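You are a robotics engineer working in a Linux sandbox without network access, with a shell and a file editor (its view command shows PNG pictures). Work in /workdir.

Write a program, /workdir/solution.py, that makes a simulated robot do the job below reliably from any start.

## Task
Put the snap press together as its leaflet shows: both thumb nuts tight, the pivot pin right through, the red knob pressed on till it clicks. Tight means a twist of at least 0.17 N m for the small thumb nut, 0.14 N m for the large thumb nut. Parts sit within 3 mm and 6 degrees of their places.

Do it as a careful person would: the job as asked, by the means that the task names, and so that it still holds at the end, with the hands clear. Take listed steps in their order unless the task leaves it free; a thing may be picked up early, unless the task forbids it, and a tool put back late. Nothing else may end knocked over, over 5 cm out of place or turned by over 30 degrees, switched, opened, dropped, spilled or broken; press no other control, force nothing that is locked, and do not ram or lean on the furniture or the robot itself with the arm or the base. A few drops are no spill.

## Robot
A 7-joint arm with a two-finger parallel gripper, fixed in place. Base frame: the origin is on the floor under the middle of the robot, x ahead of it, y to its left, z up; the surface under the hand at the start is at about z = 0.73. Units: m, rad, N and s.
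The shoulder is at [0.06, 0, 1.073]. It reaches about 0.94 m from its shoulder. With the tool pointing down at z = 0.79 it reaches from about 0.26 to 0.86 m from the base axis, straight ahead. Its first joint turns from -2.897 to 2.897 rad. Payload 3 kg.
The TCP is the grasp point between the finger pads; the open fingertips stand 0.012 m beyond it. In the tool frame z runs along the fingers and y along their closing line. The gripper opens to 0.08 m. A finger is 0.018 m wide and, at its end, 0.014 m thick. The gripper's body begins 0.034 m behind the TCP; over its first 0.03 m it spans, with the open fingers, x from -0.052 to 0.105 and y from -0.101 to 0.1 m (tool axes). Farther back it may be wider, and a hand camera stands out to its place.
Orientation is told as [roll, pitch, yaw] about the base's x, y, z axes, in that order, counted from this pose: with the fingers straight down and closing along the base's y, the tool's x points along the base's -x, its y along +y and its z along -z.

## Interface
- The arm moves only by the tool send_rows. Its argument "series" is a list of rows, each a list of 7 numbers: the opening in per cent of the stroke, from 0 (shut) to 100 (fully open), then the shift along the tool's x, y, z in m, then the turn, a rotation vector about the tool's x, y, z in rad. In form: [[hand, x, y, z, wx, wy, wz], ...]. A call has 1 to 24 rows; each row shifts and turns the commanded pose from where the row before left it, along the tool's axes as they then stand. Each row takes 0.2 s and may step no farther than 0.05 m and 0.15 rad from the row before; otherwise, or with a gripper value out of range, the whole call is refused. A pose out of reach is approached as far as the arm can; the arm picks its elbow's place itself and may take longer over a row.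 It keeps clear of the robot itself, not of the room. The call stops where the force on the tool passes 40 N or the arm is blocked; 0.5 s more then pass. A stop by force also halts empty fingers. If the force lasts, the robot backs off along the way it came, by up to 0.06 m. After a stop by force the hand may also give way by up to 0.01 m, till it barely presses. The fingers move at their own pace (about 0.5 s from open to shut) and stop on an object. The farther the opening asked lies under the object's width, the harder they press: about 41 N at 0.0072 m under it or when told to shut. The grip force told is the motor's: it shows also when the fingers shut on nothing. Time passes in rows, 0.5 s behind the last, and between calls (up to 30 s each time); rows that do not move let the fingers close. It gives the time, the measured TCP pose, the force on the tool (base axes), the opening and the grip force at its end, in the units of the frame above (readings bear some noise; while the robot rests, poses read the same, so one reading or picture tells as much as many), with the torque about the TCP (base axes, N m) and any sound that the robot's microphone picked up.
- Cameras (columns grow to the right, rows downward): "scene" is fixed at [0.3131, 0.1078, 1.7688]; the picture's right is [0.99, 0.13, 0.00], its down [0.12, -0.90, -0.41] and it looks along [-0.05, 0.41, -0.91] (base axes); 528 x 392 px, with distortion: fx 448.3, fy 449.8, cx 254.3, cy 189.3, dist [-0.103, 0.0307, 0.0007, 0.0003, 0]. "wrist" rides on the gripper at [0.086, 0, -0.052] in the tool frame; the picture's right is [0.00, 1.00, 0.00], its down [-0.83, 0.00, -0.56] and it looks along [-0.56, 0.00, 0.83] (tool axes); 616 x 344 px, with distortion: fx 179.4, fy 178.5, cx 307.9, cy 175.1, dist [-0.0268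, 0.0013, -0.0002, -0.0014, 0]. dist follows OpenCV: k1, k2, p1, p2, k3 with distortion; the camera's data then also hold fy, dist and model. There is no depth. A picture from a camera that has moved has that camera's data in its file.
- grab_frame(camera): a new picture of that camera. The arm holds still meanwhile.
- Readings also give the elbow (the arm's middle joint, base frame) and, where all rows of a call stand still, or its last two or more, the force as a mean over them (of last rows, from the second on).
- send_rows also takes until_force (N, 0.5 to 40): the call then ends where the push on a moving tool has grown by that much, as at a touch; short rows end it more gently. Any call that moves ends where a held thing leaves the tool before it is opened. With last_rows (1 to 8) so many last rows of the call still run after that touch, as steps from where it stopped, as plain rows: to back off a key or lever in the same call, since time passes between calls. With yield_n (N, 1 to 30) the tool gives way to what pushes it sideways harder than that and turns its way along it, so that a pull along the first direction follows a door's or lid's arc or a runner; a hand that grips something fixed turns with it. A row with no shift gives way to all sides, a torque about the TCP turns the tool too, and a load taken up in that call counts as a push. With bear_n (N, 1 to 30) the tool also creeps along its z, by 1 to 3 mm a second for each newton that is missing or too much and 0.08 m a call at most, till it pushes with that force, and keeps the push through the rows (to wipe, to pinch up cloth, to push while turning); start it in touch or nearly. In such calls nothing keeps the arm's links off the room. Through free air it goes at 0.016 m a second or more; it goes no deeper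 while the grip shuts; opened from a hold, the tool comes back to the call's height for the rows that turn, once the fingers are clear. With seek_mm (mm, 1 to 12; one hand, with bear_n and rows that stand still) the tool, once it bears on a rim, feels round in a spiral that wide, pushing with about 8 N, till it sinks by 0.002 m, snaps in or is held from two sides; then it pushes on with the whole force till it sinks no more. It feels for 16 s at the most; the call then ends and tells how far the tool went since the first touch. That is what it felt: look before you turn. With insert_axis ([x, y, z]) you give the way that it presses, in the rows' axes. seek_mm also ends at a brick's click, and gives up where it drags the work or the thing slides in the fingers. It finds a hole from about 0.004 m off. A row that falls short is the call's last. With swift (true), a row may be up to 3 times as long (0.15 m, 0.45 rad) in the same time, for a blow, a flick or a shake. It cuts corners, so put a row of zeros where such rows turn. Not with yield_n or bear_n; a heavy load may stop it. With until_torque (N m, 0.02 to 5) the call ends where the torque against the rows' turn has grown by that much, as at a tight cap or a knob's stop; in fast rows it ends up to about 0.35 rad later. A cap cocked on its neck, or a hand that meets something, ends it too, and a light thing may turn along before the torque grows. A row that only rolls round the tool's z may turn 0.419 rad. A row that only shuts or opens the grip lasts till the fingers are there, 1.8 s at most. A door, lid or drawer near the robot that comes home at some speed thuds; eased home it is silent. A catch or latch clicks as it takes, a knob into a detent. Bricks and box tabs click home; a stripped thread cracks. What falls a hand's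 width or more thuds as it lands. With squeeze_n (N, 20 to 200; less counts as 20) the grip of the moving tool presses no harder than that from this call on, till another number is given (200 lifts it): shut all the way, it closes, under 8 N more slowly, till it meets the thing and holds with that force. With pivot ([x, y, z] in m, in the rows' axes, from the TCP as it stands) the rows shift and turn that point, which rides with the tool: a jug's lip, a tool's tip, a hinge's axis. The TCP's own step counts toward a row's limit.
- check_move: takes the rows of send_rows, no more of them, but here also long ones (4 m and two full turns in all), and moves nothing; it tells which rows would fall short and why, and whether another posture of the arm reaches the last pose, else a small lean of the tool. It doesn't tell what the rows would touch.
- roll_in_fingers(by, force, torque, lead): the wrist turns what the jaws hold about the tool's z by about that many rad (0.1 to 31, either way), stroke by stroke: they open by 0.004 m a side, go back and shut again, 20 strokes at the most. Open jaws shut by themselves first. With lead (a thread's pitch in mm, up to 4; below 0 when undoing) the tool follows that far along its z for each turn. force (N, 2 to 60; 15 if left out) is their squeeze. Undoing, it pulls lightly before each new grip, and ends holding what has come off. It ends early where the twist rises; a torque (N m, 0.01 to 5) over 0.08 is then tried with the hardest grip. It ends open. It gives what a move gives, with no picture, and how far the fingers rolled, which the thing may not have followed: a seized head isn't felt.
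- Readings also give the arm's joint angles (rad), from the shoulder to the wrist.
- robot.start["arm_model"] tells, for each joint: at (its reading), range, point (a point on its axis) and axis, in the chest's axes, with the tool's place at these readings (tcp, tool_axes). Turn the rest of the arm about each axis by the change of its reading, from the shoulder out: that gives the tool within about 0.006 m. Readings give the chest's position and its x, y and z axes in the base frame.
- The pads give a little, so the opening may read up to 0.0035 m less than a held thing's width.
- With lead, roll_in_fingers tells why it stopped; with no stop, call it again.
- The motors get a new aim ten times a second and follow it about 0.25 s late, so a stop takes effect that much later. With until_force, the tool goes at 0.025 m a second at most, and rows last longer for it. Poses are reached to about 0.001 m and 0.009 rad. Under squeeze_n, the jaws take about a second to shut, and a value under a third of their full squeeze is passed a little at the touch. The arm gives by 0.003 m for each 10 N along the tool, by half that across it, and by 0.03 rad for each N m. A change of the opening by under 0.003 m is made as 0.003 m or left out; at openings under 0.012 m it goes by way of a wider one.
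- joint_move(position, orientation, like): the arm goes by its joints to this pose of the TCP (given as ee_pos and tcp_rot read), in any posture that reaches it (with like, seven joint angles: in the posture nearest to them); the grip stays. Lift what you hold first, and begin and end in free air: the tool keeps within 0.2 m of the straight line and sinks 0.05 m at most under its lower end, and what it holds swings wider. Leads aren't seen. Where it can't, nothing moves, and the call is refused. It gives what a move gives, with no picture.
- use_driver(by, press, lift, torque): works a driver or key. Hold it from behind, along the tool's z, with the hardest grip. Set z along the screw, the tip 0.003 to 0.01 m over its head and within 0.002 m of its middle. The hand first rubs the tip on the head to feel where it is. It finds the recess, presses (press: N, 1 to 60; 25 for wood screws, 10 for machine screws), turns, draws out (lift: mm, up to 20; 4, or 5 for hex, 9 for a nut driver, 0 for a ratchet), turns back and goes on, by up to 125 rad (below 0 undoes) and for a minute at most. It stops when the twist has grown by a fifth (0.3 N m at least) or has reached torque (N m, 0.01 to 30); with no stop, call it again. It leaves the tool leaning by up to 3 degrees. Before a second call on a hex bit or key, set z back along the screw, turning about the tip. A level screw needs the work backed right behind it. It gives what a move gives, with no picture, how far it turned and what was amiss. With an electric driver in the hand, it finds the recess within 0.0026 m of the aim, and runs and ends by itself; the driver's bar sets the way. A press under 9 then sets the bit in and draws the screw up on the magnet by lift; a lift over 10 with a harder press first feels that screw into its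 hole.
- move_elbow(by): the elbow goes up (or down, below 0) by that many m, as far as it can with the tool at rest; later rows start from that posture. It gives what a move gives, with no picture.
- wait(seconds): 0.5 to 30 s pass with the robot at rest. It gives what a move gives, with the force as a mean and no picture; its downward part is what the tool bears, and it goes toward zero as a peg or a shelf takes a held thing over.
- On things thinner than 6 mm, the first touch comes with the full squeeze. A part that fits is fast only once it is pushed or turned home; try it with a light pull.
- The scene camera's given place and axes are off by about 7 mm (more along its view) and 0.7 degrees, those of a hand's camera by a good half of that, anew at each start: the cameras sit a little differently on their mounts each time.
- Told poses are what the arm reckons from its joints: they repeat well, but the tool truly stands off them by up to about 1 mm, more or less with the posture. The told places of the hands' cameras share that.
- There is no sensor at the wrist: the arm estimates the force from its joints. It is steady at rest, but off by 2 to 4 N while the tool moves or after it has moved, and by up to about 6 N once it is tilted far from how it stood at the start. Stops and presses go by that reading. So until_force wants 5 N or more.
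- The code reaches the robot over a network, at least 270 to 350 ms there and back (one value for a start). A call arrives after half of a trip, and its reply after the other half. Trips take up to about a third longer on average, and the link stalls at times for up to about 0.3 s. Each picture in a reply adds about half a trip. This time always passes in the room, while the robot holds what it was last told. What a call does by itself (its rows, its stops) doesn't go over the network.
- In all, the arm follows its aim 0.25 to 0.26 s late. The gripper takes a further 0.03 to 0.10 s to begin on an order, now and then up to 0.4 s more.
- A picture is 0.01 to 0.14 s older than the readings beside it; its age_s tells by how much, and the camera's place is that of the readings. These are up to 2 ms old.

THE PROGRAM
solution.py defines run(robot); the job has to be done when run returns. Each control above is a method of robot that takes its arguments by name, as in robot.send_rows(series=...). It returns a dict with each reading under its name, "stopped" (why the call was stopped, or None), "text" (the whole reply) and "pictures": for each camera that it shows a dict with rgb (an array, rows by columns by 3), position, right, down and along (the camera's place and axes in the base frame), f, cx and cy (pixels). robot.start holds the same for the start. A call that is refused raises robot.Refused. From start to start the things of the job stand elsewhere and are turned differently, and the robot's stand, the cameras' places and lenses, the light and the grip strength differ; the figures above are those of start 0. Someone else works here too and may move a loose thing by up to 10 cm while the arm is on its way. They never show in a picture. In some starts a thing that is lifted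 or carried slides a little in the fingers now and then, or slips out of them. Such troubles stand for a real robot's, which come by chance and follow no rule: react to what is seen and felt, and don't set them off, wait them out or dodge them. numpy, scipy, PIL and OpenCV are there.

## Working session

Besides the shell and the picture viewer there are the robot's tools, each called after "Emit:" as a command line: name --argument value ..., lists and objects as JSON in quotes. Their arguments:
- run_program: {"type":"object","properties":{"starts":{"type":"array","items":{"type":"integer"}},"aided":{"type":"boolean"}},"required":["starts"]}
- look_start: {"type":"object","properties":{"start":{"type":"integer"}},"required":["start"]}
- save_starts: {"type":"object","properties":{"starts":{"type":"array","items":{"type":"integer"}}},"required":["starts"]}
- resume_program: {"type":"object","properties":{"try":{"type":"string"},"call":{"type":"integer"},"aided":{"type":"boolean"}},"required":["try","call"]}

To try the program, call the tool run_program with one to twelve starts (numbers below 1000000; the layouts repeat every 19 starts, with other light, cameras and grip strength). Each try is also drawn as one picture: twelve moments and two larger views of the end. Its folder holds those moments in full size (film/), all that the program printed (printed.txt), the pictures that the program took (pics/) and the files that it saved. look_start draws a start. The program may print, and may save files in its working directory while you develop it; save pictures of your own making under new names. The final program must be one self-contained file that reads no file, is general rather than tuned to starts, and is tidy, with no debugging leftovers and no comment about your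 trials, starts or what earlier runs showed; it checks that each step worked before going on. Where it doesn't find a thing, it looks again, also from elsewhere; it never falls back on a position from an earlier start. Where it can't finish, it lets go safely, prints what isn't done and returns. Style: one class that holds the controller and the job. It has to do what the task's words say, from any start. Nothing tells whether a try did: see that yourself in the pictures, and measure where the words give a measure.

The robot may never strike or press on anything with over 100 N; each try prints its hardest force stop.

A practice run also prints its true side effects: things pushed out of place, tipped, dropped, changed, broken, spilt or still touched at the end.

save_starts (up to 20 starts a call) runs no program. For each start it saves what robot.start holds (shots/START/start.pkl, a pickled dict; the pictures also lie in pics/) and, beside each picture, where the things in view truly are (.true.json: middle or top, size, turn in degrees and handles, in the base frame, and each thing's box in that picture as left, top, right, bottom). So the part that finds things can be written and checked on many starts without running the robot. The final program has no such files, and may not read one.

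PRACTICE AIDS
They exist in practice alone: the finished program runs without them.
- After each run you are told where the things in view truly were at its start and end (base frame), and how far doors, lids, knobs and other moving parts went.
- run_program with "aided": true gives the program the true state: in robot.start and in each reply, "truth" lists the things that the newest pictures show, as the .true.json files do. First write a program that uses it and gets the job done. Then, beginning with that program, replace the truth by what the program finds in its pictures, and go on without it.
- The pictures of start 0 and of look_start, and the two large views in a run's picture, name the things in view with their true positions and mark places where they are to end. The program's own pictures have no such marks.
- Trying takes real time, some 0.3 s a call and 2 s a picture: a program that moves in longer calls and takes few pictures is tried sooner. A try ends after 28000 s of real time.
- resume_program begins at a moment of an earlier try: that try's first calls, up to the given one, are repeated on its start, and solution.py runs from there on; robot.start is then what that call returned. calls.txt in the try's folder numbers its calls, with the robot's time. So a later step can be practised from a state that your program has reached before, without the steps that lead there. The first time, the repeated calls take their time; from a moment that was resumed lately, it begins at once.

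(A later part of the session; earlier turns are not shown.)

```bash
cd /workdir && cat src/c_see.py
```

```text
# ---------------------------------------------------------------- pictures

first = itemgetter(0)
GREYS = 'black', 'steel', 'mirror'
LIKELY, PROBABLE, SURE = 1.55, 1.9, 2.1
STANDING = 0.005, 0.005, 0.0002, 0.001, 0.001, 0.1
LYING = 0.005, 0.005, 0.002, 0.05, 0.05, 0.1
ASKEW = 0.004, 0.004, 0.004, 0.3, 0.3, 0.3
STILL = 0.005, 0.005, 0.0002, 0.01, 0.01, 0.1
UNSURE = 0.02, 0.02, 1e-5, 1e-5, 1e-5, 0.05
CELL = 0.003
GRIPPED = 0.0002, 0.0005, 0.0004, 0.002, 0.003, 0.002


def make_view(picture):
    """A picture with its camera; blockers lists the (part, pose) pairs that hide things in it."""
    axes = Rotation.from_matrix(np.array([picture['right'], picture['down'], picture['along']]).T)
    image = cv2.GaussianBlur(picture['rgb'].astype(np.float32), (0, 0), 0.6)
    logs = np.log(image + 6)
    tints = np.dstack([logs[..., 0] - logs[..., 1], logs[..., 1] - logs[..., 2], logs[..., 1]])
    wood = (abs(tints[..., 0] - 0.35) < 0.2) & (abs(tints[..., 1] - 0.52) < 0.27)
    return SimpleNamespace(
        image=image, tints=tints - np.median(tints[wood if wood.any() else ~wood], 0), blockers=[],
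        camera=pose(picture['position'], axes.as_matrix()), distortion=np.array(picture['dist'], float),
        focal=np.array([picture['f'], picture['fy']]), centre=np.array([picture['cx'], picture['cy']]))


def evidence(view, colour):
    """For each pixel, from -1 to 1, how well it shows the colour; tints count from the bench's wood."""
    red, yellow, light = view.tints.transpose(2, 0, 1)
    plain = np.minimum(0.22 - abs(red + 0.1), 0.25 - yellow) / 0.05
    grey = (-0.17 - yellow) / 0.08
    tests = {
        'blue': lambda: [(-0.33 - red) / 0.08, (-0.33 - yellow) / 0.1],
        'green': lambda: [(-0.3 - red) / 0.1, (yellow + 0.3) / 0.08],
        'red': lambda: [(red - 0.6 * yellow - 0.42) / 0.1, (red - 0.12) / 0.08],
        'orange': lambda: [(red - 0.28 * yellow - 0.12) / 0.05, (0.45 - red + 0.6 * yellow) / 0.1],
        'brass': lambda: [(yellow - 0.22) / 0.1, (0.1 - red + 0.28 * yellow) / 0.05],
        'black': lambda: [plain, np.maximum((-0.75 - light) / 0.2, np.minimum(grey, 0.2 - light))],
        'steel': lambda: [plain, np.maximum(grey, np.minimum((-0.3 - light) / 0.2, 0))],
        'mirror': lambda: [plain, (light + 1.2) / 0.2, np.maximum(grey, np.minimum((-0.2 - light) / 0.2, 0.3))],
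        'wood': lambda: [(0.13 - abs(red)) / 0.04, (0.22 - abs(yellow)) / 0.06, (light + 1.1) / 0.2]}
    return np.clip(np.minimum.reduce(tests[colour]()), -1, 1)


def project(view, points, camera=None):
    local = apply(invert(view.camera if camera is None else camera), points)
    depth = np.maximum(local[..., 2], 1e-3)
    x, y = np.clip(local[..., 0] / depth, -4, 4), np.clip(local[..., 1] / depth, -4, 4)
    k1, k2, p1, p2, k3 = view.distortion
    r2 = np.minimum(x * x + y * y, 6)
    gain = 1 + r2 * (k1 + r2 * (k2 + r2 * k3))
    return np.stack([x * gain + 2 * p1 * x * y + p2 * (r2 + 2 * x * x),
                     y * gain + 2 * p2 * x * y + p1 * (r2 + 2 * y * y)], -1) * view.focal + view.centre


def back_project(view, pixels, height):
    """Where the rays of these pixels reach the height."""
    pixels = np.asarray(pixels, float)
    plain = cv2.undistortPoints(((pixels - view.centre) / view.focal).reshape(-1, 1, 2), np.eye(3), view.distortion)
    rays = np.c_[plain[:, 0], np.ones(len(plain))] @ view.camera[:3, :3].T
    points = view.camera[:3, 3] + rays * (height - view.camera[2, 3]) / np.minimum(rays[:, 2:], -1e-3)
    return points.reshape(*pixels.shape[:-1], 3)


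def in_picture(view, pixels, margin=3):
    return ((pixels > margin) & (pixels < np.array(view.image.shape[1::-1]) - 1 - margin)).all(-1)


def in_sight(view, points, blockers=()):
    seen = in_picture(view, project(view, points))
    for part, frame in [*view.blockers, *blockers]:
        seen[seen] = ~hidden(part, frame, view.camera[:3, 3], points[seen])
    return seen


def silhouette(view, things, colours=None):
    """A mask of the (part, pose) pairs, or of their solids with one of these colours."""
    mask = np.zeros(view.image.shape[:2], np.uint8)
    for part, frame in things:
        for corners, coat in zip(part.corners, part.coats):
            if colours is None or coat in ('any', *colours):
                pixels = project(view, apply(frame, corners))
                cv2.fillConvexPoly(mask, cv2.convexHull((pixels * 8).astype(np.int32)), 1, cv2.LINE_8, 3)
    return mask


def grown(mask, by):
    return cv2.dilate(mask, np.ones((2 * by + 1, 2 * by + 1)))


def level_grid(centre, half, step):
    offsets = np.arange(-half, half + 1) * step
    return centre + np.dstack([*np.meshgrid(offsets, offsets), np.zeros((len(offsets),) * 2)])


def from_above(views, maps, centre, half, step):
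    """What each view's map shows at the points of a level grid."""
    coarse = level_grid(centre, half // 6 + 1, 6 * step)
    zoom = np.c_[np.eye(2) * 6, np.full(2, half - 6 * (half // 6 + 1))]
    return np.array([cv2.remap(image, cv2.warpAffine(project(view, coarse).astype(np.float32), zoom, (2 * half + 1,) * 2),
                               None, cv2.INTER_LINEAR) for view, image in zip(views, maps)])


def outline(view, part, frame, blockers=()):
    """Samples of the edges in sight: their points (part's frame), pixels, normals and weights."""
    edges = part.edges
    toward = apply(invert(frame), view.camera[:3, 3]) - edges[:, :3]
    left, right = dot(toward, edges[:, 6:9]) > 0, dot(toward, edges[:, 9:12]) > 0
    edges = edges[(left != right) | (left & (edges[:, 12] > 0))]
    edges = edges[in_sight(view, apply(frame, edges[:, :3]), [(part, frame), *blockers])]
    points = edges[:, :3]
    pixels = project(view, apply(frame, points))
    runs = project(view, apply(frame, points + edges[:, 3:6] * edges[:, 14:])) - pixels
    return points, pixels, unit(runs[:, ::-1] * [-1, 1]), np.minimum(length(runs), 4)


def nearest_edges(view, pixels, normals, reach):
    """How far along each normal the picture has its likeliest edge, and how strong that is."""
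    offsets = np.arange(-reach - 1, reach + 1.01, 0.5)
    across = pixels[:, None] + offsets[:, None] * normals[:, None]
    sideways = (normals[:, ::-1] * [0.7, -0.7])[:, None]
    profile = sum(cv2.remap(view.image, (across + side * sideways).astype(np.float32), None, cv2.INTER_CUBIC,
                            borderMode=cv2.BORDER_REPLICATE) for side in (-1, 0, 1)) / 3
    slope = length(profile[:, 2:] - profile[:, :-2])
    before, here, after, offsets = slope[:, :-2], slope[:, 1:-1], slope[:, 2:], offsets[2:-2]
    peaks = here * (here > before) * (here >= after)
    best = np.arange(len(pixels)), (peaks * np.exp(-(offsets / reach) ** 2)).argmax(1)
    fine = 0.25 * (before - after)[best] / np.minimum((before - 2 * here + after)[best], -1e-6)
    return offsets[best[1]] + np.clip(fine, -0.5, 0.5), peaks[best]


def fit_edges(views, part, place, spreads, blockers=(), reaches=(4, 3, 2, 1.5, 1.5)):
    """Fits the part's edges to the pictures.

    place(values) gives the part's pose and the cameras' poses; spreads tells how far each value
    is expected from zero. Returns the values and the share of the outline that lies on an edge.
    """
    spreads = np.asarray(spreads, float)
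    values, support = np.zeros(len(spreads)), 0.0
    for reach in reaches:
        frame, cameras = place(values)
        nudged = [place(values + 1e-5 * axis) for axis in np.eye(len(values))]
        found = []
        for i, view in enumerate(views):
            view.camera = cameras[i]
            points, pixels, normals, weights = outline(view, part, frame, blockers)
            if len(points):
                slopes = [((project(view, apply(other, points), moved[i]) - pixels) * normals).sum(1) / 1e-5
                          for other, moved in nudged]
                found.append(np.column_stack([*nearest_edges(view, pixels, normals, reach), weights, *slopes]))
        if not found:
            return values, 0.0
        found = np.vstack(found)
        misses, strengths, weights, slopes = *found[:, :3].T, found[:, 3:]
        step = np.zeros(len(values))
        for _ in range(6):
            trust = weights * np.minimum(strengths / 25, 1) / (1 + ((misses - slopes @ step) * 4 / reach) ** 2)
            step = np.linalg.solve(slopes.T @ (slopes * trust[:, None]) + np.diag(spreads ** -2),
                                   slopes.T @ (trust * misses) - values / spreads ** 2)
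        values = values + step
        support = weights @ ((abs(misses - slopes @ step) < 0.7) * np.minimum(strengths / 8, 1)) / (weights.sum() + 8)
    for view, camera in zip(views, place(values)[1]):
        view.camera = camera
    return values, support


def fit_pose(views, part, frame, spreads, known=(), reaches=(3, 2, 1.5, 1.5), axes=np.eye(3)):
    """The pose near frame that fits best; spreads are for shifts along the axes and turns about them."""
    cameras, middle = [view.camera for view in views], apply(frame, part.middle)

    def place(values):
        return pose(middle + axes @ values[:3], axes @ values[3:]) @ shifted(frame, -middle), cameras

    values, support = fit_edges(views, part, place, spreads, known, reaches)
    fitted = place(values)[0]
    if part.round:
        fitted = fitted @ flat(0, 0, 0, -turn_of(invert(frame) @ fitted)[2])
    return fitted, support


def refit(view, part, frame, spreads, shifts, known, axes):
    """Like fit_pose, but it also starts from poses so shifted (mm), in case one fits clearly better."""
    fitted, support = fit_pose([view], part, frame, spreads, known, (2, 1.5, 1.5), axes)
    wider = np.maximum(spreads, [*np.ptp(shifts, axis=0) * MM / 5, 0, 0.02, 0])
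    other, rival = max((fit_pose([view], part, shifted(frame, axes @ shift * MM), wider, known, axes=axes) for shift in shifts),
                       key=lambda fit: fit[1])
    return (other, rival) if rival > support + 0.07 else (fitted, support)


def clues(view, part, known):
    """The evidence of the part's colours, less what the hand and the known things account for."""
    covered, maps = silhouette(view, known) > 0, {}
    for colour in set(part.coats):
        clue = evidence(view, colour)
        clue[covered] = np.maximum(clue[covered], 0)
        alike = silhouette(view, view.blockers + known, GREYS if colour in GREYS else [colour])
        maps[colour] = np.where(grown(alike, 1), 0, clue)
    return maps


def colour_fit(views, maps, part, frame):
    """How much of the silhouette shows the part's colours, less how much of its border does."""
    sums, areas = np.zeros(2), np.full(2, 20.0)
    for view, colours in zip(views, maps):
        shown = np.max([np.where(silhouette(view, [(part, frame)], [colour]), clue, -2) for colour, clue in colours.items()], 0)
        inner = np.uint8(shown > -2)
        around = grown(inner, 4) > grown(inner, 1)
        sums += shown[inner > 0].sum(), np.maximum(colours[part.coats[0]][around], 0).sum()
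        areas += abs(shown[inner > 0]).sum(), around.sum()
    return (sums / areas) @ [1, -1]


def resting(part, rest, spot, yaw):
    """The part's pose in one of its rests, with its middle over the spot on the ground."""
    frame = flat(0, 0, 0, yaw) @ rest
    return on_ground(part, shifted(frame, spot - apply(frame, part.middle)), spot[2])


def on_ground(part, frame, ground):
    return shifted(frame, UP * (ground - apply(frame, np.vstack(part.corners))[:, 2].min()))


def toppled(part, frame, ground):
    """The pose in which the part comes to rest if it is let go on the ground at this one."""
    up = frame[2, :3]
    spin = flat(0, 0, 0, np.arctan2(-up[1], -up[0]) if part.round else 0)
    up = max((apply(spin, rest[2, :3]) for rest in part.rests), key=lambda other: other @ up)
    corners = apply(frame, np.vstack(part.corners))
    foot = corners[corners[:, 2] < corners[:, 2].min() + 0.0003].mean(0)
    turn = Rotation.align_vectors([UP], [frame[:3, :3] @ up])[0].as_matrix()
    return on_ground(part, pose(foot, turn) @ shifted(frame, -foot), ground)


def at_rest(part, frame, ground):
    """Whether the part lies on level ground of this height in one of its rests."""
    return any(abs(rest[2, 2] - frame[2, 2]) < 0.08 and abs(apply(resting(part, rest, ground * UP, 0), part.middle)[2]
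                                                           - apply(frame, part.middle)[2]) < 0.002 for rest in part.rests)


def agreement(votes):
    """The common verdict of the views' votes; a vote against counts twice."""
    votes = np.minimum(votes, 2 * votes)
    return votes.sum(0) / (np.maximum(abs(votes), abs(votes) > 0.1).sum(0) + 0.7)


def guesses(views, maps, part, rest, centre, span):
    """Poses in this rest on the ground round the centre whose slices agree best with the views' colours."""
    step = np.clip(part.radius / 15, 0.0025, 0.005)
    half, size = int(span / step), int(part.radius / step) + 4
    frame = resting(part, rest, np.zeros(3), 0.0)
    layers = []
    top = apply(frame, np.vstack(part.corners))[:, 2].max()
    for height in (min(0.25 * top, 0.012), 0.55 * top, 0.93 * top):
        points = apply(invert(frame), level_grid(height * UP, size, step))
        inside = outside_by(part, points) < step / 4
        for colour in maps[0]:
            inner = np.float32(inside[part.coats == colour].any(0))
            if inner.any():
                votes = from_above(views, [each[colour] for each in maps], centre + height * UP, half + size, step)
                border = grown(inner, 3) - grown(inner, 1)
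                layers.append((agreement(votes), inner - border * inner.sum() / border.sum() / 2))
    area = sum((stamp > 0).sum() for _, stamp in layers)
    best, turned = np.full((2, 2 * half + 1, 2 * half + 1), -1.0)
    for yaw in [0.0] if part.round and abs(rest[2, 2]) > 0.99 else np.arange(0, 2 * np.pi, 1.6 * step / part.radius):
        turn = cv2.getRotationMatrix2D((size, size), -np.degrees(yaw), 1)
        scores = sum(cv2.matchTemplate(level, cv2.warpAffine(stamp, turn, stamp.shape), cv2.TM_CCORR)
                     for level, stamp in layers) / area
        turned[scores > best], best = yaw, np.maximum(best, scores)
    peaks = (best == grown(best, 2)) & (best > 0.3)
    return [(score, resting(part, rest, spot, yaw))
            for score, spot, yaw in zip(best[peaks], level_grid(centre, half, step)[peaks], turned[peaks])]


def colour_volume(views, maps, part, known, centre, half):
    """How well the views agree that each cell (x, y, z) over the ground shows one of the part's colours."""
    maps = [np.max(list(each.values()), 0) for each in maps]
    strict = [np.minimum(clue, np.max(list(clues(view, part, []).values()), 0)) for view, clue in zip(views, maps)]
    layers = []
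    for height in np.arange(0, 0.18, CELL):
        layer = agreement(from_above(views, maps, centre + height * UP, half, CELL))
        points = level_grid(centre + height * UP, half, CELL)[layer > 0.25]
        if len(points):
            votes = [map_coordinates(clue, project(view, points).T[::-1], order=1) * in_sight(view, points, known)
                     for view, clue in zip(views, strict)]
            layer[layer > 0.25] = agreement(np.array(votes))
        layers.append(np.maximum(layer * abs(layer), -0.2))
    return np.float32(layers).T


def climb(volume, part, seed):
    """Moves the part about from the seed, a cell, till it fills the volume best.

    Gives the (score, pose) pairs of the end, and of the part turned over there in all ways that score about as well.
    """
    random, corners = np.random.default_rng(0), np.vstack(part.corners)
    probes = random.uniform(corners.min(0) - 0.008, corners.max(0) + 0.008, (5000, 3))
    outside = outside_by(part, probes).min(0)
    centre = probes[outside < 0].mean(0)
    inner, outer = ((probes[among][:80] - centre) / CELL for among in (outside < -0.001, abs(outside - 0.006) < 0.002))
    arms = np.sqrt((inner ** 2).sum(1).mean() - (inner ** 2).mean(0))

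    def rate(turns, cells):
        points = turns.as_matrix() @ np.vstack([inner, outer]).T + cells[..., None]
        shown = map_coordinates(volume, points.transpose(1, 0, 2), order=1, cval=-0.5)
        return shown[:, :len(inner)].mean(1) - 0.7 * np.maximum(shown[:, len(inner):], 0).mean(1)

    def improve(turns, cells, strides, nimble):
        scores = rate(turns, cells)
        for stride in strides:
            kept = np.argsort(-scores)[:max(100, int(0.92 * len(scores)))]
            turns, cells, scores = turns[kept], cells[kept], scores[kept]
            turned = turns * Rotation.from_rotvec(random.normal(size=cells.shape) * stride / arms * nimble)
            moved = cells + random.normal(size=cells.shape) * stride
            rated = rate(turned, moved)
            better = rated > scores
            turns[better], cells[better], scores[better] = turned[better], moved[better], rated[better]
        return turns, cells, scores

    turns = Rotation.from_quat(random.normal(size=(1500, 4)))
    turns, cells, scores = improve(turns, seed - turns.apply(random.choice(inner, 1500)), np.geomspace(1.5, 0.2, 70), 1)
    flips = Rotation.create_group('I' if part.round else 'O')
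    if part.round:
        flips = flips[np.unique(flips.apply(UP).round(3) + 0.0, axis=0, return_index=True)[1]]
    best = scores.argmax()
    turns, cells, scores = improve(turns[best] * flips, cells[[best] * len(flips)], np.geomspace(1, 0.2, 40), 0.1)
    return [(np.sqrt(score), pose(cell * CELL, turn) @ pose(-centre))
            for score, cell, turn in zip(scores, cells, turns.as_matrix()) if score > max(0.6 * scores.max(), 0.1)]


def stray_guesses(views, maps, part, known, centre, span):
    """Poses at any tilt and height that agree with the views' colours; the best come first."""
    half = int(span / CELL)
    volume = colour_volume(views, maps, part, known, centre, half)
    contrast = gaussian_filter(np.maximum(volume, 0), 1.3) - gaussian_filter(np.maximum(volume, 0), 5)
    peaks = (contrast == maximum_filter(contrast, 11)) & (contrast > 0.02)
    seeds = np.argwhere(peaks)[np.argsort(-contrast[peaks])[:10]]
    return sorted(((score, shifted(frame, centre - np.array([half, half, 0]) * CELL))
                   for seed in seeds for score, frame in climb(volume, part, seed)), key=first, reverse=True)


def sunk_in(part, frame, known):
    """Whether the part would reach well into one of the known things."""
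    return any((outside_by(other, apply(invert(place) @ frame, part.skin[::11])) < -0.004).mean(1).max() > 0.05
               for other, place in known)


def judge(views, maps, part, known, score, frame, spreads):
    """Fits a guess to the views that show it best; gives its merit and the fitted pose."""
    middle, skin = apply(frame, part.middle), apply(frame, part.skin[::23])
    order = np.argsort([length(view.camera[:3, 3] - middle) - in_sight(view, skin, known).mean() for view in views])[:4]
    views, maps = [views[i] for i in order], [maps[i] for i in order]
    reaches = (6, 5, 4, 3, 2, 1.5) if part.radius > 0.04 else (4, 3, 3, 2, 2, 1.5) if spreads is ASKEW else (2, 2, 1.5)
    frame, support = fit_pose(views, part, frame, spreads, known, reaches)
    return score + 1.5 * support + 0.5 * colour_fit(views, maps, part, frame) - 0.1 * (spreads is not STANDING), frame


def search(views, part, known, areas, enough=SURE):
    """The merit of the likeliest pose of the part at rest on these (centre, span) areas, and that pose."""
    maps = [clues(view, part, known) for view in views]
    best = 0.0, None
    for number, rest in enumerate(part.rests):
        options = [(score - 0.4 * length(frame[:3, 3] - areas[0][0]), frame) for area in areas
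                   for score, frame in guesses(views, maps, part, rest, *area)]
        options.sort(key=lambda option: -option[0])
        for score, frame in islice((option for option in options if not sunk_in(part, option[1], known)), 6):
            middle = apply(frame, part.middle)
            for yaw in [0] if part.round and abs(rest[2, 2]) > 0.99 else [0, np.pi]:
                start = flat(*middle, yaw) @ shifted(frame, -middle)
                best = max(best, judge(views, maps, part, known, score, start, LYING if number else STANDING), key=first)
            if best[0] > enough:
                return best
    return best


def rummage(views, part, known, centre, span, seats=()):
    """Like search, for a part that may lean on other things, lie on top of them or sit at one of the seats."""
    maps, best = [clues(view, part, known) for view in views], (0.0, None)
    options = [(0.6, seat) for seat in seats]
    options += [option for option in stray_guesses(views, maps, part, known, centre, span) if not sunk_in(part, option[1], known)]
    for score, frame in options[:32]:
        best = max(best, (*judge(views, maps, part, known, score, frame, ASKEW), score), key=first)
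    if best[0] and part.radius > 0.03:
        middle, score = best[1] @ pose(part.middle), best[2]
        along = np.eye(3)[np.ptp(part.skin, axis=0).argmax()]
        for by, over in product(np.linspace(-0.015, 0.015, 7), (0, np.pi)):
            frame = middle @ pose(by * along, (0, over, 0)) @ pose(-part.middle)
            best = max(best, judge(views, maps, part, known, score, frame, ASKEW), key=first)
    return best[:2]


def strange_things(views, known, centre):
    """Points that no view shows as bare bench and that the known things don't explain."""
    maps = [np.where(grown(silhouette(view, view.blockers + known), 3), 0, -evidence(view, 'wood')) for view in views]
    points, standing = [], True
    for height in np.arange(0.005, 0.08, 0.012):
        votes = from_above(views, maps, centre + height * UP, 75, 0.008)
        standing = standing & (votes.sum(0) > 2.2) & (votes.min(0) > -0.5)
        points.append(level_grid(centre + height * UP, 75, 0.008)[standing])
    return np.vstack(points)
```

```bash
cd /workdir && cat src/d_plan.py
```

```text
# ---------------------------------------------------------------- planning

GAP = 0.010
STROKE = 0.08
OUT_OF_REACH = 50.0
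MARGINS = 0.002, 0.004, 0.008, 0.014
FINGER_POINTS = np.vstack([thinned(FINGER.skin, 0.005), *FINGER.corners])
BODY_POINTS = np.vstack([thinned(PALM.skin, 0.009), *PALM.corners, thinned(WRIST.skin[WRIST.skin[:, 2] > -0.07], 0.008),
                         thinned(WRIST.skin, 0.025)])
HAND_POINTS = np.float32(np.vstack([FINGER_POINTS, FINGER_POINTS * [1, -1, 1], BODY_POINTS]))
HAND_SIDES = np.float32(np.repeat([0.5, -0.5, 0], [len(FINGER_POINTS)] * 2 + [len(BODY_POINTS)]))
HAND_CORNERS = HAND_POINTS[ConvexHull(HAND_POINTS).vertices]
BOWL = 0.06 * np.vstack([[-UP]] + [circle(np.sin(angle), -np.cos(angle), corners=corners)
                                   for angle, corners in ((0.45, 7), (0.9, 12), (1.4, 15))])
SPINS = np.array([flat(0, 0, 0, angle) for angle in np.radians(np.arange(0, 360, 15))])


def hand_shapes(tool, opening):
    return [(PALM, tool)] + [(FINGER, tool @ flat(0, 0, 0, side) @ flat(0, opening / 2, 0)) for side in (0, np.pi)]


def posture(tools):
    """With the elbow up: the wrist's centre, the forearm's direction and the way from the wrist to the tool's axis."""
    fingers = tools[..., :3, 2]
    flange = tools[..., :3, 3] - 0.207 * fingers - SHOULDER
    forearm = unit(flange * [1, 1, 0]) - UP / 2
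    for _ in range(3):
        offset = unit(forearm - dot(forearm, fingers)[..., None] * fingers)
        wrist = flange - 0.088 * offset
        stretch = length(wrist)[..., None]
        dip = np.arccos(np.minimum((stretch ** 2 + 0.0476) / (0.7856 * stretch), 1)) + 0.21
        forearm = unit(wrist) * np.cos(dip) + unit(np.cross(wrist, np.cross(wrist, UP))) * np.sin(dip)
    return wrist + SHOULDER, forearm, offset


def wrist_roll(tools):
    """How far the last joint is from the middle of its range, counted like a heading."""
    offset, camera_side = posture(tools)[2], tools[..., :3, 0]
    return wrapped(np.arctan2(dot(np.cross(offset, camera_side), tools[..., :3, 2]), -dot(offset, camera_side)) - np.pi / 4)


def strain(tools):
    """A cost that grows as the arm nears the end of its reach or of its wrist's ranges."""
    wrist, forearm, _ = posture(tools)
    stretch, roll = length(wrist - SHOULDER), abs(wrist_roll(tools))
    bend = np.arccos(np.clip(dot(forearm, tools[..., :3, 2]), -1, 1))
    nearness = np.array([(stretch - 0.685) / 0.032, (0.3 - stretch) / 0.07, (roll - 2.3) / 0.42, (0.55 - bend) / 0.35])
    return (np.maximum(nearness, 0) ** 2 + OUT_OF_REACH * (nearness > 1)).sum(0) + 0.01 * roll


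def tool_angles(tool):
    """The tool's lean (a level rotation vector) and its heading, counted on through the wrist's range."""
    axis = np.cross(tool[:3, 2], UP)
    lean = unit(axis) * np.arctan2(length(axis), -tool[2, 2])
    level = pose(turn=-lean)[:3, :3] @ tool[:3, :3] @ FINGERS_DOWN
    about = np.arctan2(tool[1, 3], tool[0, 3]) + np.pi / 4 + wrist_roll(tool)
    return lean, about + wrapped(np.arctan2(level[1, 0], level[0, 0]) - about)


def between(start, end, step, turn=0.14):
    """The tool's poses on the way, so far apart at the most; the heading keeps within the wrist's range."""
    (lean, heading), (last_lean, last_heading) = tool_angles(start), tool_angles(end)
    shift = end[:3, 3] - start[:3, 3]
    count = 1 + int(max(length(shift) / step, (abs(last_heading - heading) + length(last_lean - lean)) / turn))
    return [tool_pose(start[:3, 3] + share * shift, heading + share * (last_heading - heading),
                      lean + share * (last_lean - lean)) for share in np.arange(1, count + 1) / count]


def arm_clouds(tools, openings):
    """Points all over the hand and under the wrist and the forearm, for each of these poses and openings."""
    tools = np.float32(tools)
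    spread = HAND_SIDES[:, None] * (np.float32(openings)[..., None] * tools[:, :3, 1])[:, None]
    hand = HAND_POINTS @ tools[:, :3, :3].transpose(0, 2, 1) + tools[:, None, :3, 3] + spread
    wrist, forearm, offset = posture(tools)
    hinge = np.cross(offset, tools[:, :3, 2])
    centres = [wrist + 0.05 * offset, wrist + 0.06 * hinge, wrist - 0.06 * hinge] + [wrist - by * forearm for by in (0, 0.08, 0.16)]
    return np.hstack([hand] + [np.float32(centre[:, None] + BOWL) for centre in centres])


def make_relief(points, ground, margins):
    """For each sideways margin, a map of the heights of the points on the ground."""
    cell = margins[0] / 2
    rim = round(margins[-1] / cell) + 2
    low = points[:, :2].min(0) - rim * cell
    cells = np.round((points[:, :2] - low) / cell).astype(int)
    maps = [np.full(cells.max(0) + rim + 1, ground, np.float32)]
    np.maximum.at(maps[0], tuple(cells.T), np.float32(points[:, 2]))
    for more in np.diff([0, *margins]):
        maps.append(cv2.dilate(maps[-1], cv2.getStructuringElement(cv2.MORPH_ELLIPSE, (2 * round(more / cell) + 1,) * 2)))
    return SimpleNamespace(low=np.float32(low - cell / 2), cell=cell, ground=ground, maps=maps[1:])


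def headroom(clouds, relief):
    """For each of the relief's margins, how far each cloud of points stands over it."""
    size = relief.maps[0].shape
    rows, columns = (((clouds[..., i] - relief.low[i]) / relief.cell).astype(np.int32).clip(0, size[i] - 1) for i in (0, 1))
    index = rows * size[1] + columns
    return np.array([(clouds[..., 2] - heights.take(index)).min(1) for heights in relief.maps])


def station(part, frame, room):
    """For each hold of the part at this pose, the best pose of the tool, coming from above, and its cost.

    The room has a relief, walls and shunned poses. Only poses that may be the best are tested against it.
    """
    tools = (frame @ (SPINS if part.round else SPINS[:1]))[None] @ part.holds[:, None]
    lean = np.arccos(np.clip(-tools[..., 2, 2], -1, 1))
    costs = (lean / 0.5) ** 2 + (tools[..., 2, 1] / 0.2) ** 2 + OUT_OF_REACH * (lean > 1.15)
    for other in room.shunned:
        costs += 2 * np.exp(-((tools - other)[..., :3, :] ** 2).sum(-2) @ [2, 2, 2, 400])
    likely = tools[costs < 8]
    grounded = (likely[:, 2, :3] @ HAND_CORNERS.T).min(1) + likely[:, 2, 3] < room.ground
    costs[costs < 8] += strain(likely) + OUT_OF_REACH * grounded
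    costs[costs >= 8] = OUT_OF_REACH
    untested, own = costs < 8, make_relief(apply(frame, part.skin), room.ground, MARGINS[:1])
    while True:
        best = np.arange(len(costs)), costs.argmin(1)
        batch = tuple(index[untested[best]][:100] for index in best)
        if not len(batch[0]):
            return SimpleNamespace(frame=frame, tools=tools[best], costs=costs[best])
        clouds = arm_clouds(tools[batch], part.widths[batch[0]] + GAP)
        rooms = headroom(clouds, room)
        walled = (clouds[:, ::3] @ room.walls[:3] + room.walls[3]).min((1, 2)) < 0.03
        blocked = walled | (np.minimum(rooms[0], headroom(clouds, own)[0]) < 0.0007)
        costs[batch] += OUT_OF_REACH * blocked + [0.8, 0.4, 0.15] @ np.clip(1 - rooms[1:] / 0.003, 0, 1)
        untested[batch] = False


def carry(part, start, end, tips=1):
    """The best way to take the part from one station to another in one hold; it may arrive at so many of the TIPS."""
    costs = part.costs + start.costs + end.costs[part.tipped[:tips]] + (TIPS[:tips, None] / 0.13) ** 2
    tip, best = np.unravel_index(costs.argmin(), costs.shape)
    hold = invert(start.frame) @ start.tools[best]
    return SimpleNamespace(cost=costs[tip, best], hold=hold, width=part.widths[best],
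                           goal=end.tools[part.tipped[tip, best]] @ invert(hold))


def best_stop(part, start, stops, onward, tips=len(TIPS)):
    """The best way to one of the stations on the bench, given what the way on from each of them costs."""
    routes = [carry(part, start, stop, tips) for stop in stops]
    for route, more in zip(routes, onward):
        route.cost += more
    return min(routes, key=lambda route: route.cost)


def roughly_held(part, frame):
    """The part with holds all round its bulk, as it lies; it may turn as the fingers shut in these."""
    skin, holds = apply(frame, part.skin[::1 + len(part.skin) // 2000]), []
    for heading, pitch in product(np.radians(np.arange(0, 360, 15)), np.radians([-40, -30, -20, -10, 0, 15, 30])):
        tool = tool_pose(skin.mean(0), heading) @ pose(turn=(0, pitch, 0))
        points = apply(invert(tool), skin)
        for aside, (depth, past_middle) in product(np.linspace(-0.45, 0.45, 7) * part.radius, ((0.012, 0.003), (0.02, 0.007))):
            slab = points[abs(points[:, 0] - aside) < 0.009]
            if len(slab) > 20:
                tip = min(slab[:, 2].min() + depth, slab[:, 2].mean() + past_middle)
                across = slab[slab[:, 2] < tip, 1]
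                hold = invert(frame) @ tool @ flat(aside, (across.min() + across.max()) / 2, tip - FINGERTIP)
                offset = length(apply(frame @ hold, [0, 0, 0])[:2] - skin.mean(0)[:2])
                holds.append((hold, np.ptp(across), 60 * (np.ptp(across) + offset - past_middle)))
    rough = with_holds(part, [hold for hold in holds if hold[1] < STROKE - GAP])
    rough.round = False
    return rough


def peered_at(part):
    """The round part with poses of the open hand, as holds, from which the camera sees its top; near ones cost less."""
    top = part.skin[:, 2].max()
    return with_holds(part, [(tool_pose((0.086 - 0.6 * away, 0, top + 0.8 * away - 0.052), 0), STROKE - GAP, 60 * away)
                             for away in np.arange(0.06, 0.2, 0.01)])


def rolling_over(part, frame):
    """The poses of a part as it rolls about its lower edge, from its side till it would drop onto its foot."""
    side = np.sign(frame[2, 1])
    edge = frame @ flat(0, -side * part.skin[:, 1].max(), 0)
    return [edge @ pose(turn=(-side * angle, 0, 0)) @ invert(edge) @ frame for angle in np.linspace(0, 1.26, 19)]


def rolling(part, frame, room):
    """The best way to roll a long part onto its foot, if it lies on its side at this pose."""
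    if part.name not in ROLLED or abs(frame[2, 1]) < 0.995:
        return SimpleNamespace(cost=OUT_OF_REACH)
    part = ROLLED[part.name]
    return carry(part, *(station(part, stage, room) for stage in rolling_over(part, frame)[::18]))


def widest_stroke(place, opening, room):
    """The pose at this place from which the hand can roll farthest clockwise, and how far."""
    step = 0.02
    tools = np.array([tool_pose(place, heading) for heading in np.arctan2(place[1], place[0]) + np.arange(3.2, -1.7, -step)])
    free = headroom(arm_clouds(tools, opening), room)[0] > 0.0005
    runs = np.cumsum(free) - np.maximum.accumulate(np.cumsum(free) * ~free)
    steps = min(runs.max() - 1, 140)
    return tools[runs.argmax() - (runs.max() + steps) // 2], steps * step
```

```bash
cd /workdir && sed -n 1,330p src/e_job.py
```

```text
# ---------------------------------------------------------------- the job

BENCH = 0.73
PARKING = 2.5
SETBACKS = 20
YAWS = np.radians(np.arange(0, 360, 30))
NUT_HEIGHT = 0.018
SNUG, TIGHT = 0.26, 0.38
IN_STAND = 0.02
OVERTRAVEL = 0.006
COLUMN_TOP = -0.072, 0, 0.08
PLATE_TOP = -0.05, 0.015, 0.014
WORK_AREA = -0.05, -0.05, 0
BEHIND_PIN = 0, 0, -0.0265
WALLS = np.array([(1, 0, 0, 0.56), (0, -1, 0, 0.37)])
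SURVEY = ((0.22, -0.2, 0.22, 0, 0.2), (-0.04, -0.2, 0.22, 0, 0.2), (-0.3, -0.2, 0.22, 0, 0.2),
          (-0.06, 0, 0.17, -1.3, 0), (-0.04, 0, 0.17, 0, 0), (-0.06, 0, 0.17, 1.57, 0),
          (-0.3, -0.08, 0.24, 2.9, -0.4), (-0.04, -0.08, 0.24, 2.9, -0.4), (0.22, -0.08, 0.24, 2.8, -0.4))


class PressBuilder:
    """Finds the parts with the cameras and fits them one by one. A setback is a RuntimeError."""

    def __init__(self, robot):
        self.robot = robot
        self.clicked = False
        self.take_in(robot.start)
        self.mount = invert(self.tool) @ make_view(robot.start['pictures']['wrist']).camera
        self.command, self.opening = self.tool, STROKE
        self.ground = BENCH
        self.things, self.hints = {}, {}
        self.fitted, self.fastened, self.strayed, self.shunned = [BASE.name], [], [], []
        self.clutter = np.zeros((0, 3))
        self.held = self.held_width = self.in_hand = self.origin = None

    # ------------------------------------------------------------ what is where

    def place_of(self, part):
        return self.things[part.name][1]

    def note(self, part, frame):
        self.things[part.name] = part, frame

    def lose(self, part, near, why):
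        """Forgets where the part is, but for a hint, and gives the setback."""
        self.things.pop(part.name, None)
        self.hints[part.name] = near
        self.strayed.append(part.name)
        if part.name in self.fitted:
            self.fitted.remove(part.name)
        return RuntimeError(f'the {part.name} {why}')

    def others(self, *parts):
        return [(other, frame) for other, frame in self.things.values() if all(other is not part for part in parts)]

    def seat_of(self, part):
        return (self.place_of(part.on) if part.on.name in self.fitted else self.seat_of(part.on)) @ part.seat

    def loose(self):
        return [part for part in LEAFLET_ORDER if part.name in self.things and part.name not in self.fitted]

    def is_due(self, part):
        return part is LEAFLET_ORDER[len(self.fitted) - 1]

    def is_seated(self, part):
        offset = invert(self.seat_of(part)) @ self.place_of(part)
        askew = 1 - offset[2, 2] if part.round else 3 - np.trace(offset[:3, :3])
        return self.is_due(part) and length(offset[:3, 3]) < part.slack and askew < 0.005

    def obstacles(self, *without):
        return np.vstack([self.clutter] + [apply(frame, part.skin) for part, frame in self.others(*without)])

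    def room(self, obstacles):
        relief = make_relief(obstacles, self.ground, MARGINS)
        return SimpleNamespace(walls=(WALLS @ invert(self.place_of(BASE))).T, shunned=self.shunned, **vars(relief))

    # ------------------------------------------------------------ moving

    def take_in(self, reply):
        self.tool = pose(reply['ee_pos'], Rotation.from_euler('xyz', reply['tcp_rot']).as_matrix() @ FINGERS_DOWN)
        self.width, self.force = reply['width'], np.array(reply['contact_force'])
        self.clicked |= any(line.startswith('heard') and 'snap' in line for line in reply.get('text', '').splitlines())
        return reply

    def follow(self, poses, openings=None, **options):
        """Takes the tool through the poses; tells why it stopped on the way, if it did."""
        hands = 100 * np.array(openings or [self.opening] * len(poses)) / STROKE
        for first in range(0, len(poses), 24):
            path = [self.command] + poses[first:first + 24]
            steps = [invert(before) @ after for before, after in zip(path, path[1:])]
            rows = [np.r_[hand, step[:3, 3], turn_of(step)].round(9).tolist() for hand, step in zip(hands[first:], steps)]
            stopped = self.take_in(self.robot.send_rows(series=rows, **options))['stopped']
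            self.command = self.tool if stopped or 'bear_n' in options else path[-1]
            self.check_hold()
            if stopped:
                return stopped
        return None

    def check_hold(self):
        if self.held and self.width < self.held_width - 0.003:
            part, self.held = self.held, None
            raise self.lose(part, apply(self.tool @ self.in_hand, part.middle), 'slipped out of the fingers')

    def set_fingers(self, opening):
        self.opening = min(opening, STROKE)
        self.follow([self.command] * 3)

    def sail(self, poses):
        """Takes the tool through poses in free air; if it meets something, it backs off the way it came."""
        way = [self.command] + poses
        stopped = self.follow(poses)
        if stopped:
            self.shunned.append(poses[-1])
            reached = np.argmin([length((tool - self.tool)[:3].ravel() * np.tile([1, 1, 1, 5], 3)) for tool in way])
            self.follow(between(self.command, way[max(reached - 3, 0)], 0.015))
            raise RuntimeError(f'the way is blocked: {stopped}')

    def glide(self, target):
        self.sail(between(self.command, target, 0.015))

    def safe_heights(self, poses):
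        """For each of these poses, the height of the tool at which the arm and its load clear all that is near."""
        poses = np.array(poses)
        clouds = arm_clouds(poses, max(self.width, self.opening))
        if self.held:
            load = apply(self.in_hand, thinned(self.held.skin, 0.006))
            clouds = np.hstack([clouds, [apply(tool, load) for tool in poses]])
        relief = make_relief(np.vstack([self.obstacles(), self.ground * UP]), self.ground + 0.015, (0.006, 0.018))
        return poses[:, 2, 3] - headroom(clouds, relief)[1] + 0.02

    def travel(self, target):
        """Goes to the target in one low arch over all that stands on the way."""
        way = [self.command] + between(self.command, target, 0.02)
        heights = np.maximum(self.safe_heights(way), [tool[2, 3] for tool in way])
        heights = np.minimum(np.maximum.accumulate(heights), np.maximum.accumulate(heights[::-1])[::-1])
        heights = (heights - 0.025 * abs(np.subtract.outer(*[range(len(way))] * 2))).max(1)
        arch = [shifted(tool, UP * (height - tool[2, 3])) for tool, height in zip(way, heights)]
        self.sail(between(self.command, arch[0], 0.025) + arch + arch[-1:] + between(arch[-1], target, 0.025))

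    def advance(self, target, step, force, beyond=0.0):
        """Goes straight to the target, and so far beyond, till something is touched; gives the way left to it."""
        way = unit(target[:3, 3] - self.command[:3, 3])
        self.follow(between(self.command, shifted(target, beyond * way), step), until_force=force)
        return (target[:3, 3] - self.tool[:3, 3]) @ way

    def nudge(self, by, step=0.015):
        self.follow(between(self.command, shifted(self.command, by), step))

    # ------------------------------------------------------------ looking

    def look(self):
        """A picture from the hand at rest; the reading also corrects the reckoned command."""
        self.take_in(self.robot.wait(seconds=0.5))
        self.check_hold()
        miss = invert(self.command) @ self.tool
        self.command = self.command @ pose(miss[:3, 3] / 2, turn_of(miss) / 2)
        view = make_view(self.robot.grab_frame(camera='wrist')['pictures']['wrist'])
        view.tool, view.camera, view.blockers = self.tool, self.tool @ self.mount, hand_shapes(self.tool, self.width)
        return view

    def look_from(self, tool):
        self.opening = STROKE
        self.travel(shifted(tool, UP * max(0, self.safe_heights([tool])[0] - tool[2, 3])))
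        return self.look()

    def look_over(self, press):
        heading = turn_of(press)[2] + np.pi / 2
        return [self.look_from(tool_pose(apply(press, (x, y, z)), heading + turn, -lean * press[:3, 0]))
                for x, y, z, turn, lean in SURVEY]

    def look_round(self, spot):
        """Close pictures of a spot from three sides, from within reach and clear of the walls."""
        for wall in WALLS @ invert(self.place_of(BASE)):
            spot = spot + wall[:3] * max(0.18 - wall[:3] @ spot - wall[3], 0)
        offset = (spot - SHOULDER) * [1, 1, 0]
        above = np.append(SHOULDER[:2], self.ground + 0.14) + unit(offset) * np.clip(length(offset), 0.36, 0.72)
        return [self.look_from(tool_pose(above, np.arctan2(above[1], above[0]) + turn)) for turn in (-1.1, 0.9, 2.9)]

    def find_base(self):
        """The rough pose of the base, from the scene camera or else from the hand's camera."""
        scene = make_view(self.robot.grab_frame(camera='scene')['pictures']['scene'])
        merit, frame = search([scene], BASE, [], [(np.array([0.4, 0, BENCH]), 0.85)])
        for bearing in (0, 0.5, 1, -0.5, -1):
            if merit < LIKELY:
                ahead = flat(0, 0, BENCH, bearing)
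                view = self.look_from(tool_pose(apply(ahead, (0.48, 0, 0.3)), bearing, -0.2 * ahead[:3, 1]))
                merit, frame = search([view], BASE, [], [(apply(ahead, (0.65, 0, 0)), 0.3)])
        if merit < LIKELY:
            raise RuntimeError('the base of the press is not in sight')
        return frame

    def feel_height(self, press):
        """Touches the top of the column with the fingertips; gives how much higher it is than it looked."""
        touch = tool_pose(apply(press, COLUMN_TOP) + FINGERTIP * UP, turn_of(press)[2] + np.pi)
        self.opening = 0.012
        self.travel(shifted(touch, 0.07 * UP))
        self.advance(shifted(touch, 0.006 * UP), 0.005, 7)
        higher = self.advance(touch, 0.0007, 6, 0.008)
        self.nudge(0.07 * UP)
        return higher if abs(higher) < 0.006 else 0.0

    def measure_base(self, views, guess):
        """Fits the base, at the guess's height, and the camera's mount together; gives both and the support."""
        guess = flat(*guess[:3, 3], turn_of(guess)[2])

        def place(values):
            return guess @ pose(values[:3], values[3:6]), [view.tool @ self.mount @ pose(values[6:9], values[9:]) for view in views]

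        values, support = fit_edges(views, BASE, place, [0.01, 0.01, 1e-5, 0.003, 0.003, 0.05] + [0.004] * 3 + [0.01] * 3,
                                    reaches=(16, 12, 9, 6, 4, 3, 2, 1.5, 1.5))
        return place(values)[0], self.mount @ pose(values[6:9], values[9:]), support

    def survey(self):
        """Measures the base and the camera's mount, then looks for all the rest."""
        guess = self.find_base()
        views = self.look_over(guess)
        _, other = search(views, BASE, [], [(np.append(apply(guess, BASE.middle)[:2], BENCH), 0.2)])
        press, _, support = max((self.measure_base(views, shifted(frame, UP * (BENCH - frame[2, 3])))
                                 for frame in (guess, other) if frame is not None), key=lambda fit: fit[2])
        if support < 0.55:
            raise RuntimeError('the base of the press is not where it seemed to be')
        press, self.mount, _ = self.measure_base(views, shifted(press, UP * self.feel_height(press)))
        self.ground = press[2, 3] - 0.0005
        self.note(BASE, press)
        self.note(LEAFLET, max((fit_pose(views, LEAFLET, press @ flat(along, 0, 0), UNSURE, self.others(), (12, 8, 5, 3, 2))
                                for along in np.arange(-0.06, 0.17, 0.03)), key=itemgetter(1))[0])
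        for part in SEARCH_ORDER:
            self.spot(part, views, apply(press, WORK_AREA), 0.46, PROBABLE, SURE)
        self.clutter = strange_things(views, self.others(), np.append(apply(press, WORK_AREA)[:2], self.ground))
        self.explain_clutter()

    def explain_clutter(self):
        known = np.vstack([apply(frame, part.skin[::5]) for part, frame in self.others()])
        self.clutter = self.clutter[cKDTree(known[:, :2]).query(self.clutter[:, :2])[0] > 0.02]

    def spot(self, part, views, centre, span, needed, enough=np.inf):
        """Searches the views for the part round the centre and on the press; a doubtful find is only a hint."""
        centre, known = np.append(centre[:2], self.ground), self.others(part, part is PIN and STAND)
        areas = [(centre, span), (apply(self.place_of(BASE), PLATE_TOP), 0.1)]
        if part is PIN:
            areas.append((centre + IN_STAND * UP, span))
        merit, frame = search(views, part, known, areas, enough)
        if merit < enough:
            seats = [shifted(seat, seat[:3, :3] @ part.out * part.entry * share)
                     for seat in [self.seat_of(part)] for share in (0, 0.5) if self.is_due(part)]
            merit, frame = max((merit, frame), rummage(views, part, known, centre, min(span, 0.3), seats), key=first)
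        if merit >= needed:
            self.note(part, frame)
            if part is PIN and at_rest(part, frame, self.ground + IN_STAND) and abs(frame[2, 2]) < 0.1:
                self.note(STAND, flat(*frame[:2, 3], self.ground, np.arctan2(-frame[0, 2], frame[1, 2])))
        elif merit > 0:
            self.hints[part.name] = apply(frame, part.middle)

    def review(self, views, centre):
        """Forgets the loose parts near the centre that the views show to be gone."""
        for part in self.loose():
            frame, known = self.place_of(part), self.others(part)
            if length(frame[:3, 3] - centre) < 0.2 and colour_fit(views, [clues(view, part, known) for view in views], part, frame) < -0.1:
                self.lose(part, apply(frame, part.middle), 'has been moved')

    def find(self, part):
        """Looks for a missing part: from close by where there is a hint of it, and all over the bench."""
        views = []
        for close, needed in (True, PROBABLE), (False, PROBABLE), (True, LIKELY):
            centre = self.hints.pop(part.name, None) if close else apply(self.place_of(BASE), WORK_AREA)
            if centre is not None:
                views += self.look_round(centre) if close else self.look_over(self.place_of(BASE))
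                self.review(views, centre)
                self.spot(part, views, centre, 0.2 if close else 0.6, needed)
            if part.name in self.things:
                self.explain_clutter()
                return
        raise RuntimeError(f'the {part.name} is not in sight')

    def track(self, part, views):
        """Corrects the pose of a loose part from close by."""
        frame, known = self.place_of(part), self.others(part)
        frame, support = fit_pose(views, part, frame, STANDING if frame[2, 2] > 0.998 else STILL, known, (4, 3, 2, 1.5, 1.5))
        if support + colour_fit(views[-1:], [clues(views[-1], part, known)], part, frame) < 0.6:
            raise self.lose(part, apply(frame, part.middle), 'is not where it was')
        self.note(part, frame)
        return frame

    def register(self, view):
        """Shifts the view's camera till the base fits; gives the arm's error at this posture."""
        camera, press, known = view.camera, self.place_of(BASE), self.others(BASE)
        if self.held:
            known.append((self.held, self.tool @ self.in_hand))
        return -fit_edges([view], BASE, lambda by: (press, [shifted(camera, by)]), (0.001, 0.001, 0.0004), known, (3, 2, 1.5))[0]

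    def measure_hold(self, view):
        """Measures how the held part sits in the fingers, where it may have slid down."""
        slides = np.outer((-2.5, 0, 2.5, 5, 7.5, 10), -self.tool[2, :3])
        frame, _ = refit(view, self.held, self.tool @ self.in_hand, GRIPPED, slides, self.others(), self.tool[:3, :3])
        self.in_hand = invert(self.tool) @ frame

    def aim(self, part, spin):
        """Measures the held part and its seat in one picture; gives the pose of the tool with the part there."""
        view = self.look()
        self.measure_hold(view)
        error, frame = self.register(view), self.place_of(part.on)
        if part.on is not BASE:
            known = self.others(part.on) + [(part, self.tool @ self.in_hand)]
            frame, _ = fit_pose([view], part.on, frame, part.on.play, known, (4, 3, 2, 1.5, 1.5), frame[:3, :3])
        return shifted(frame @ part.seat @ spin @ invert(self.in_hand), error + part.hover * UP)

    def inspect(self, part):
        """Checks that the part is on its seat; gives how far out it stands, and the arm's error."""
        view, seat, known = self.look(), self.seat_of(part), self.others(part)
        error = self.register(view)
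        if part.round:
            seat = seat @ flat(0, 0, 0, turn_of(invert(seat) @ self.place_of(part))[2])
        frame, support = refit(view, part, seat, part.play, np.outer((0, 2.5, 5, 7.5, 10), part.out), known, seat[:3, :3])
        if support + colour_fit([view], [clues(view, part, known)], part, frame) < 0.8:
            raise self.lose(part, seat[:3, 3], 'is not on its seat')
        self.note(part, frame)
        return (invert(seat) @ frame)[:3, 3] @ part.out, error

    # ------------------------------------------------------------ handling

    def plan(self, part, *without):
        """The best way to take the part straight to its seat."""
        room = self.room(self.obstacles(part, *without))
        return carry(part, station(part, self.place_of(part), room), station(part, self.seat_of(part), room))

    def free_spot(self, obstacles):
        """The roomiest bare place on the bench in front of the press, well within reach."""
        spots = apply(self.place_of(BASE), box(np.arange(-0.24, 0.3, 0.02), np.arange(-0.32, -0.13, 0.02), [0]))
```

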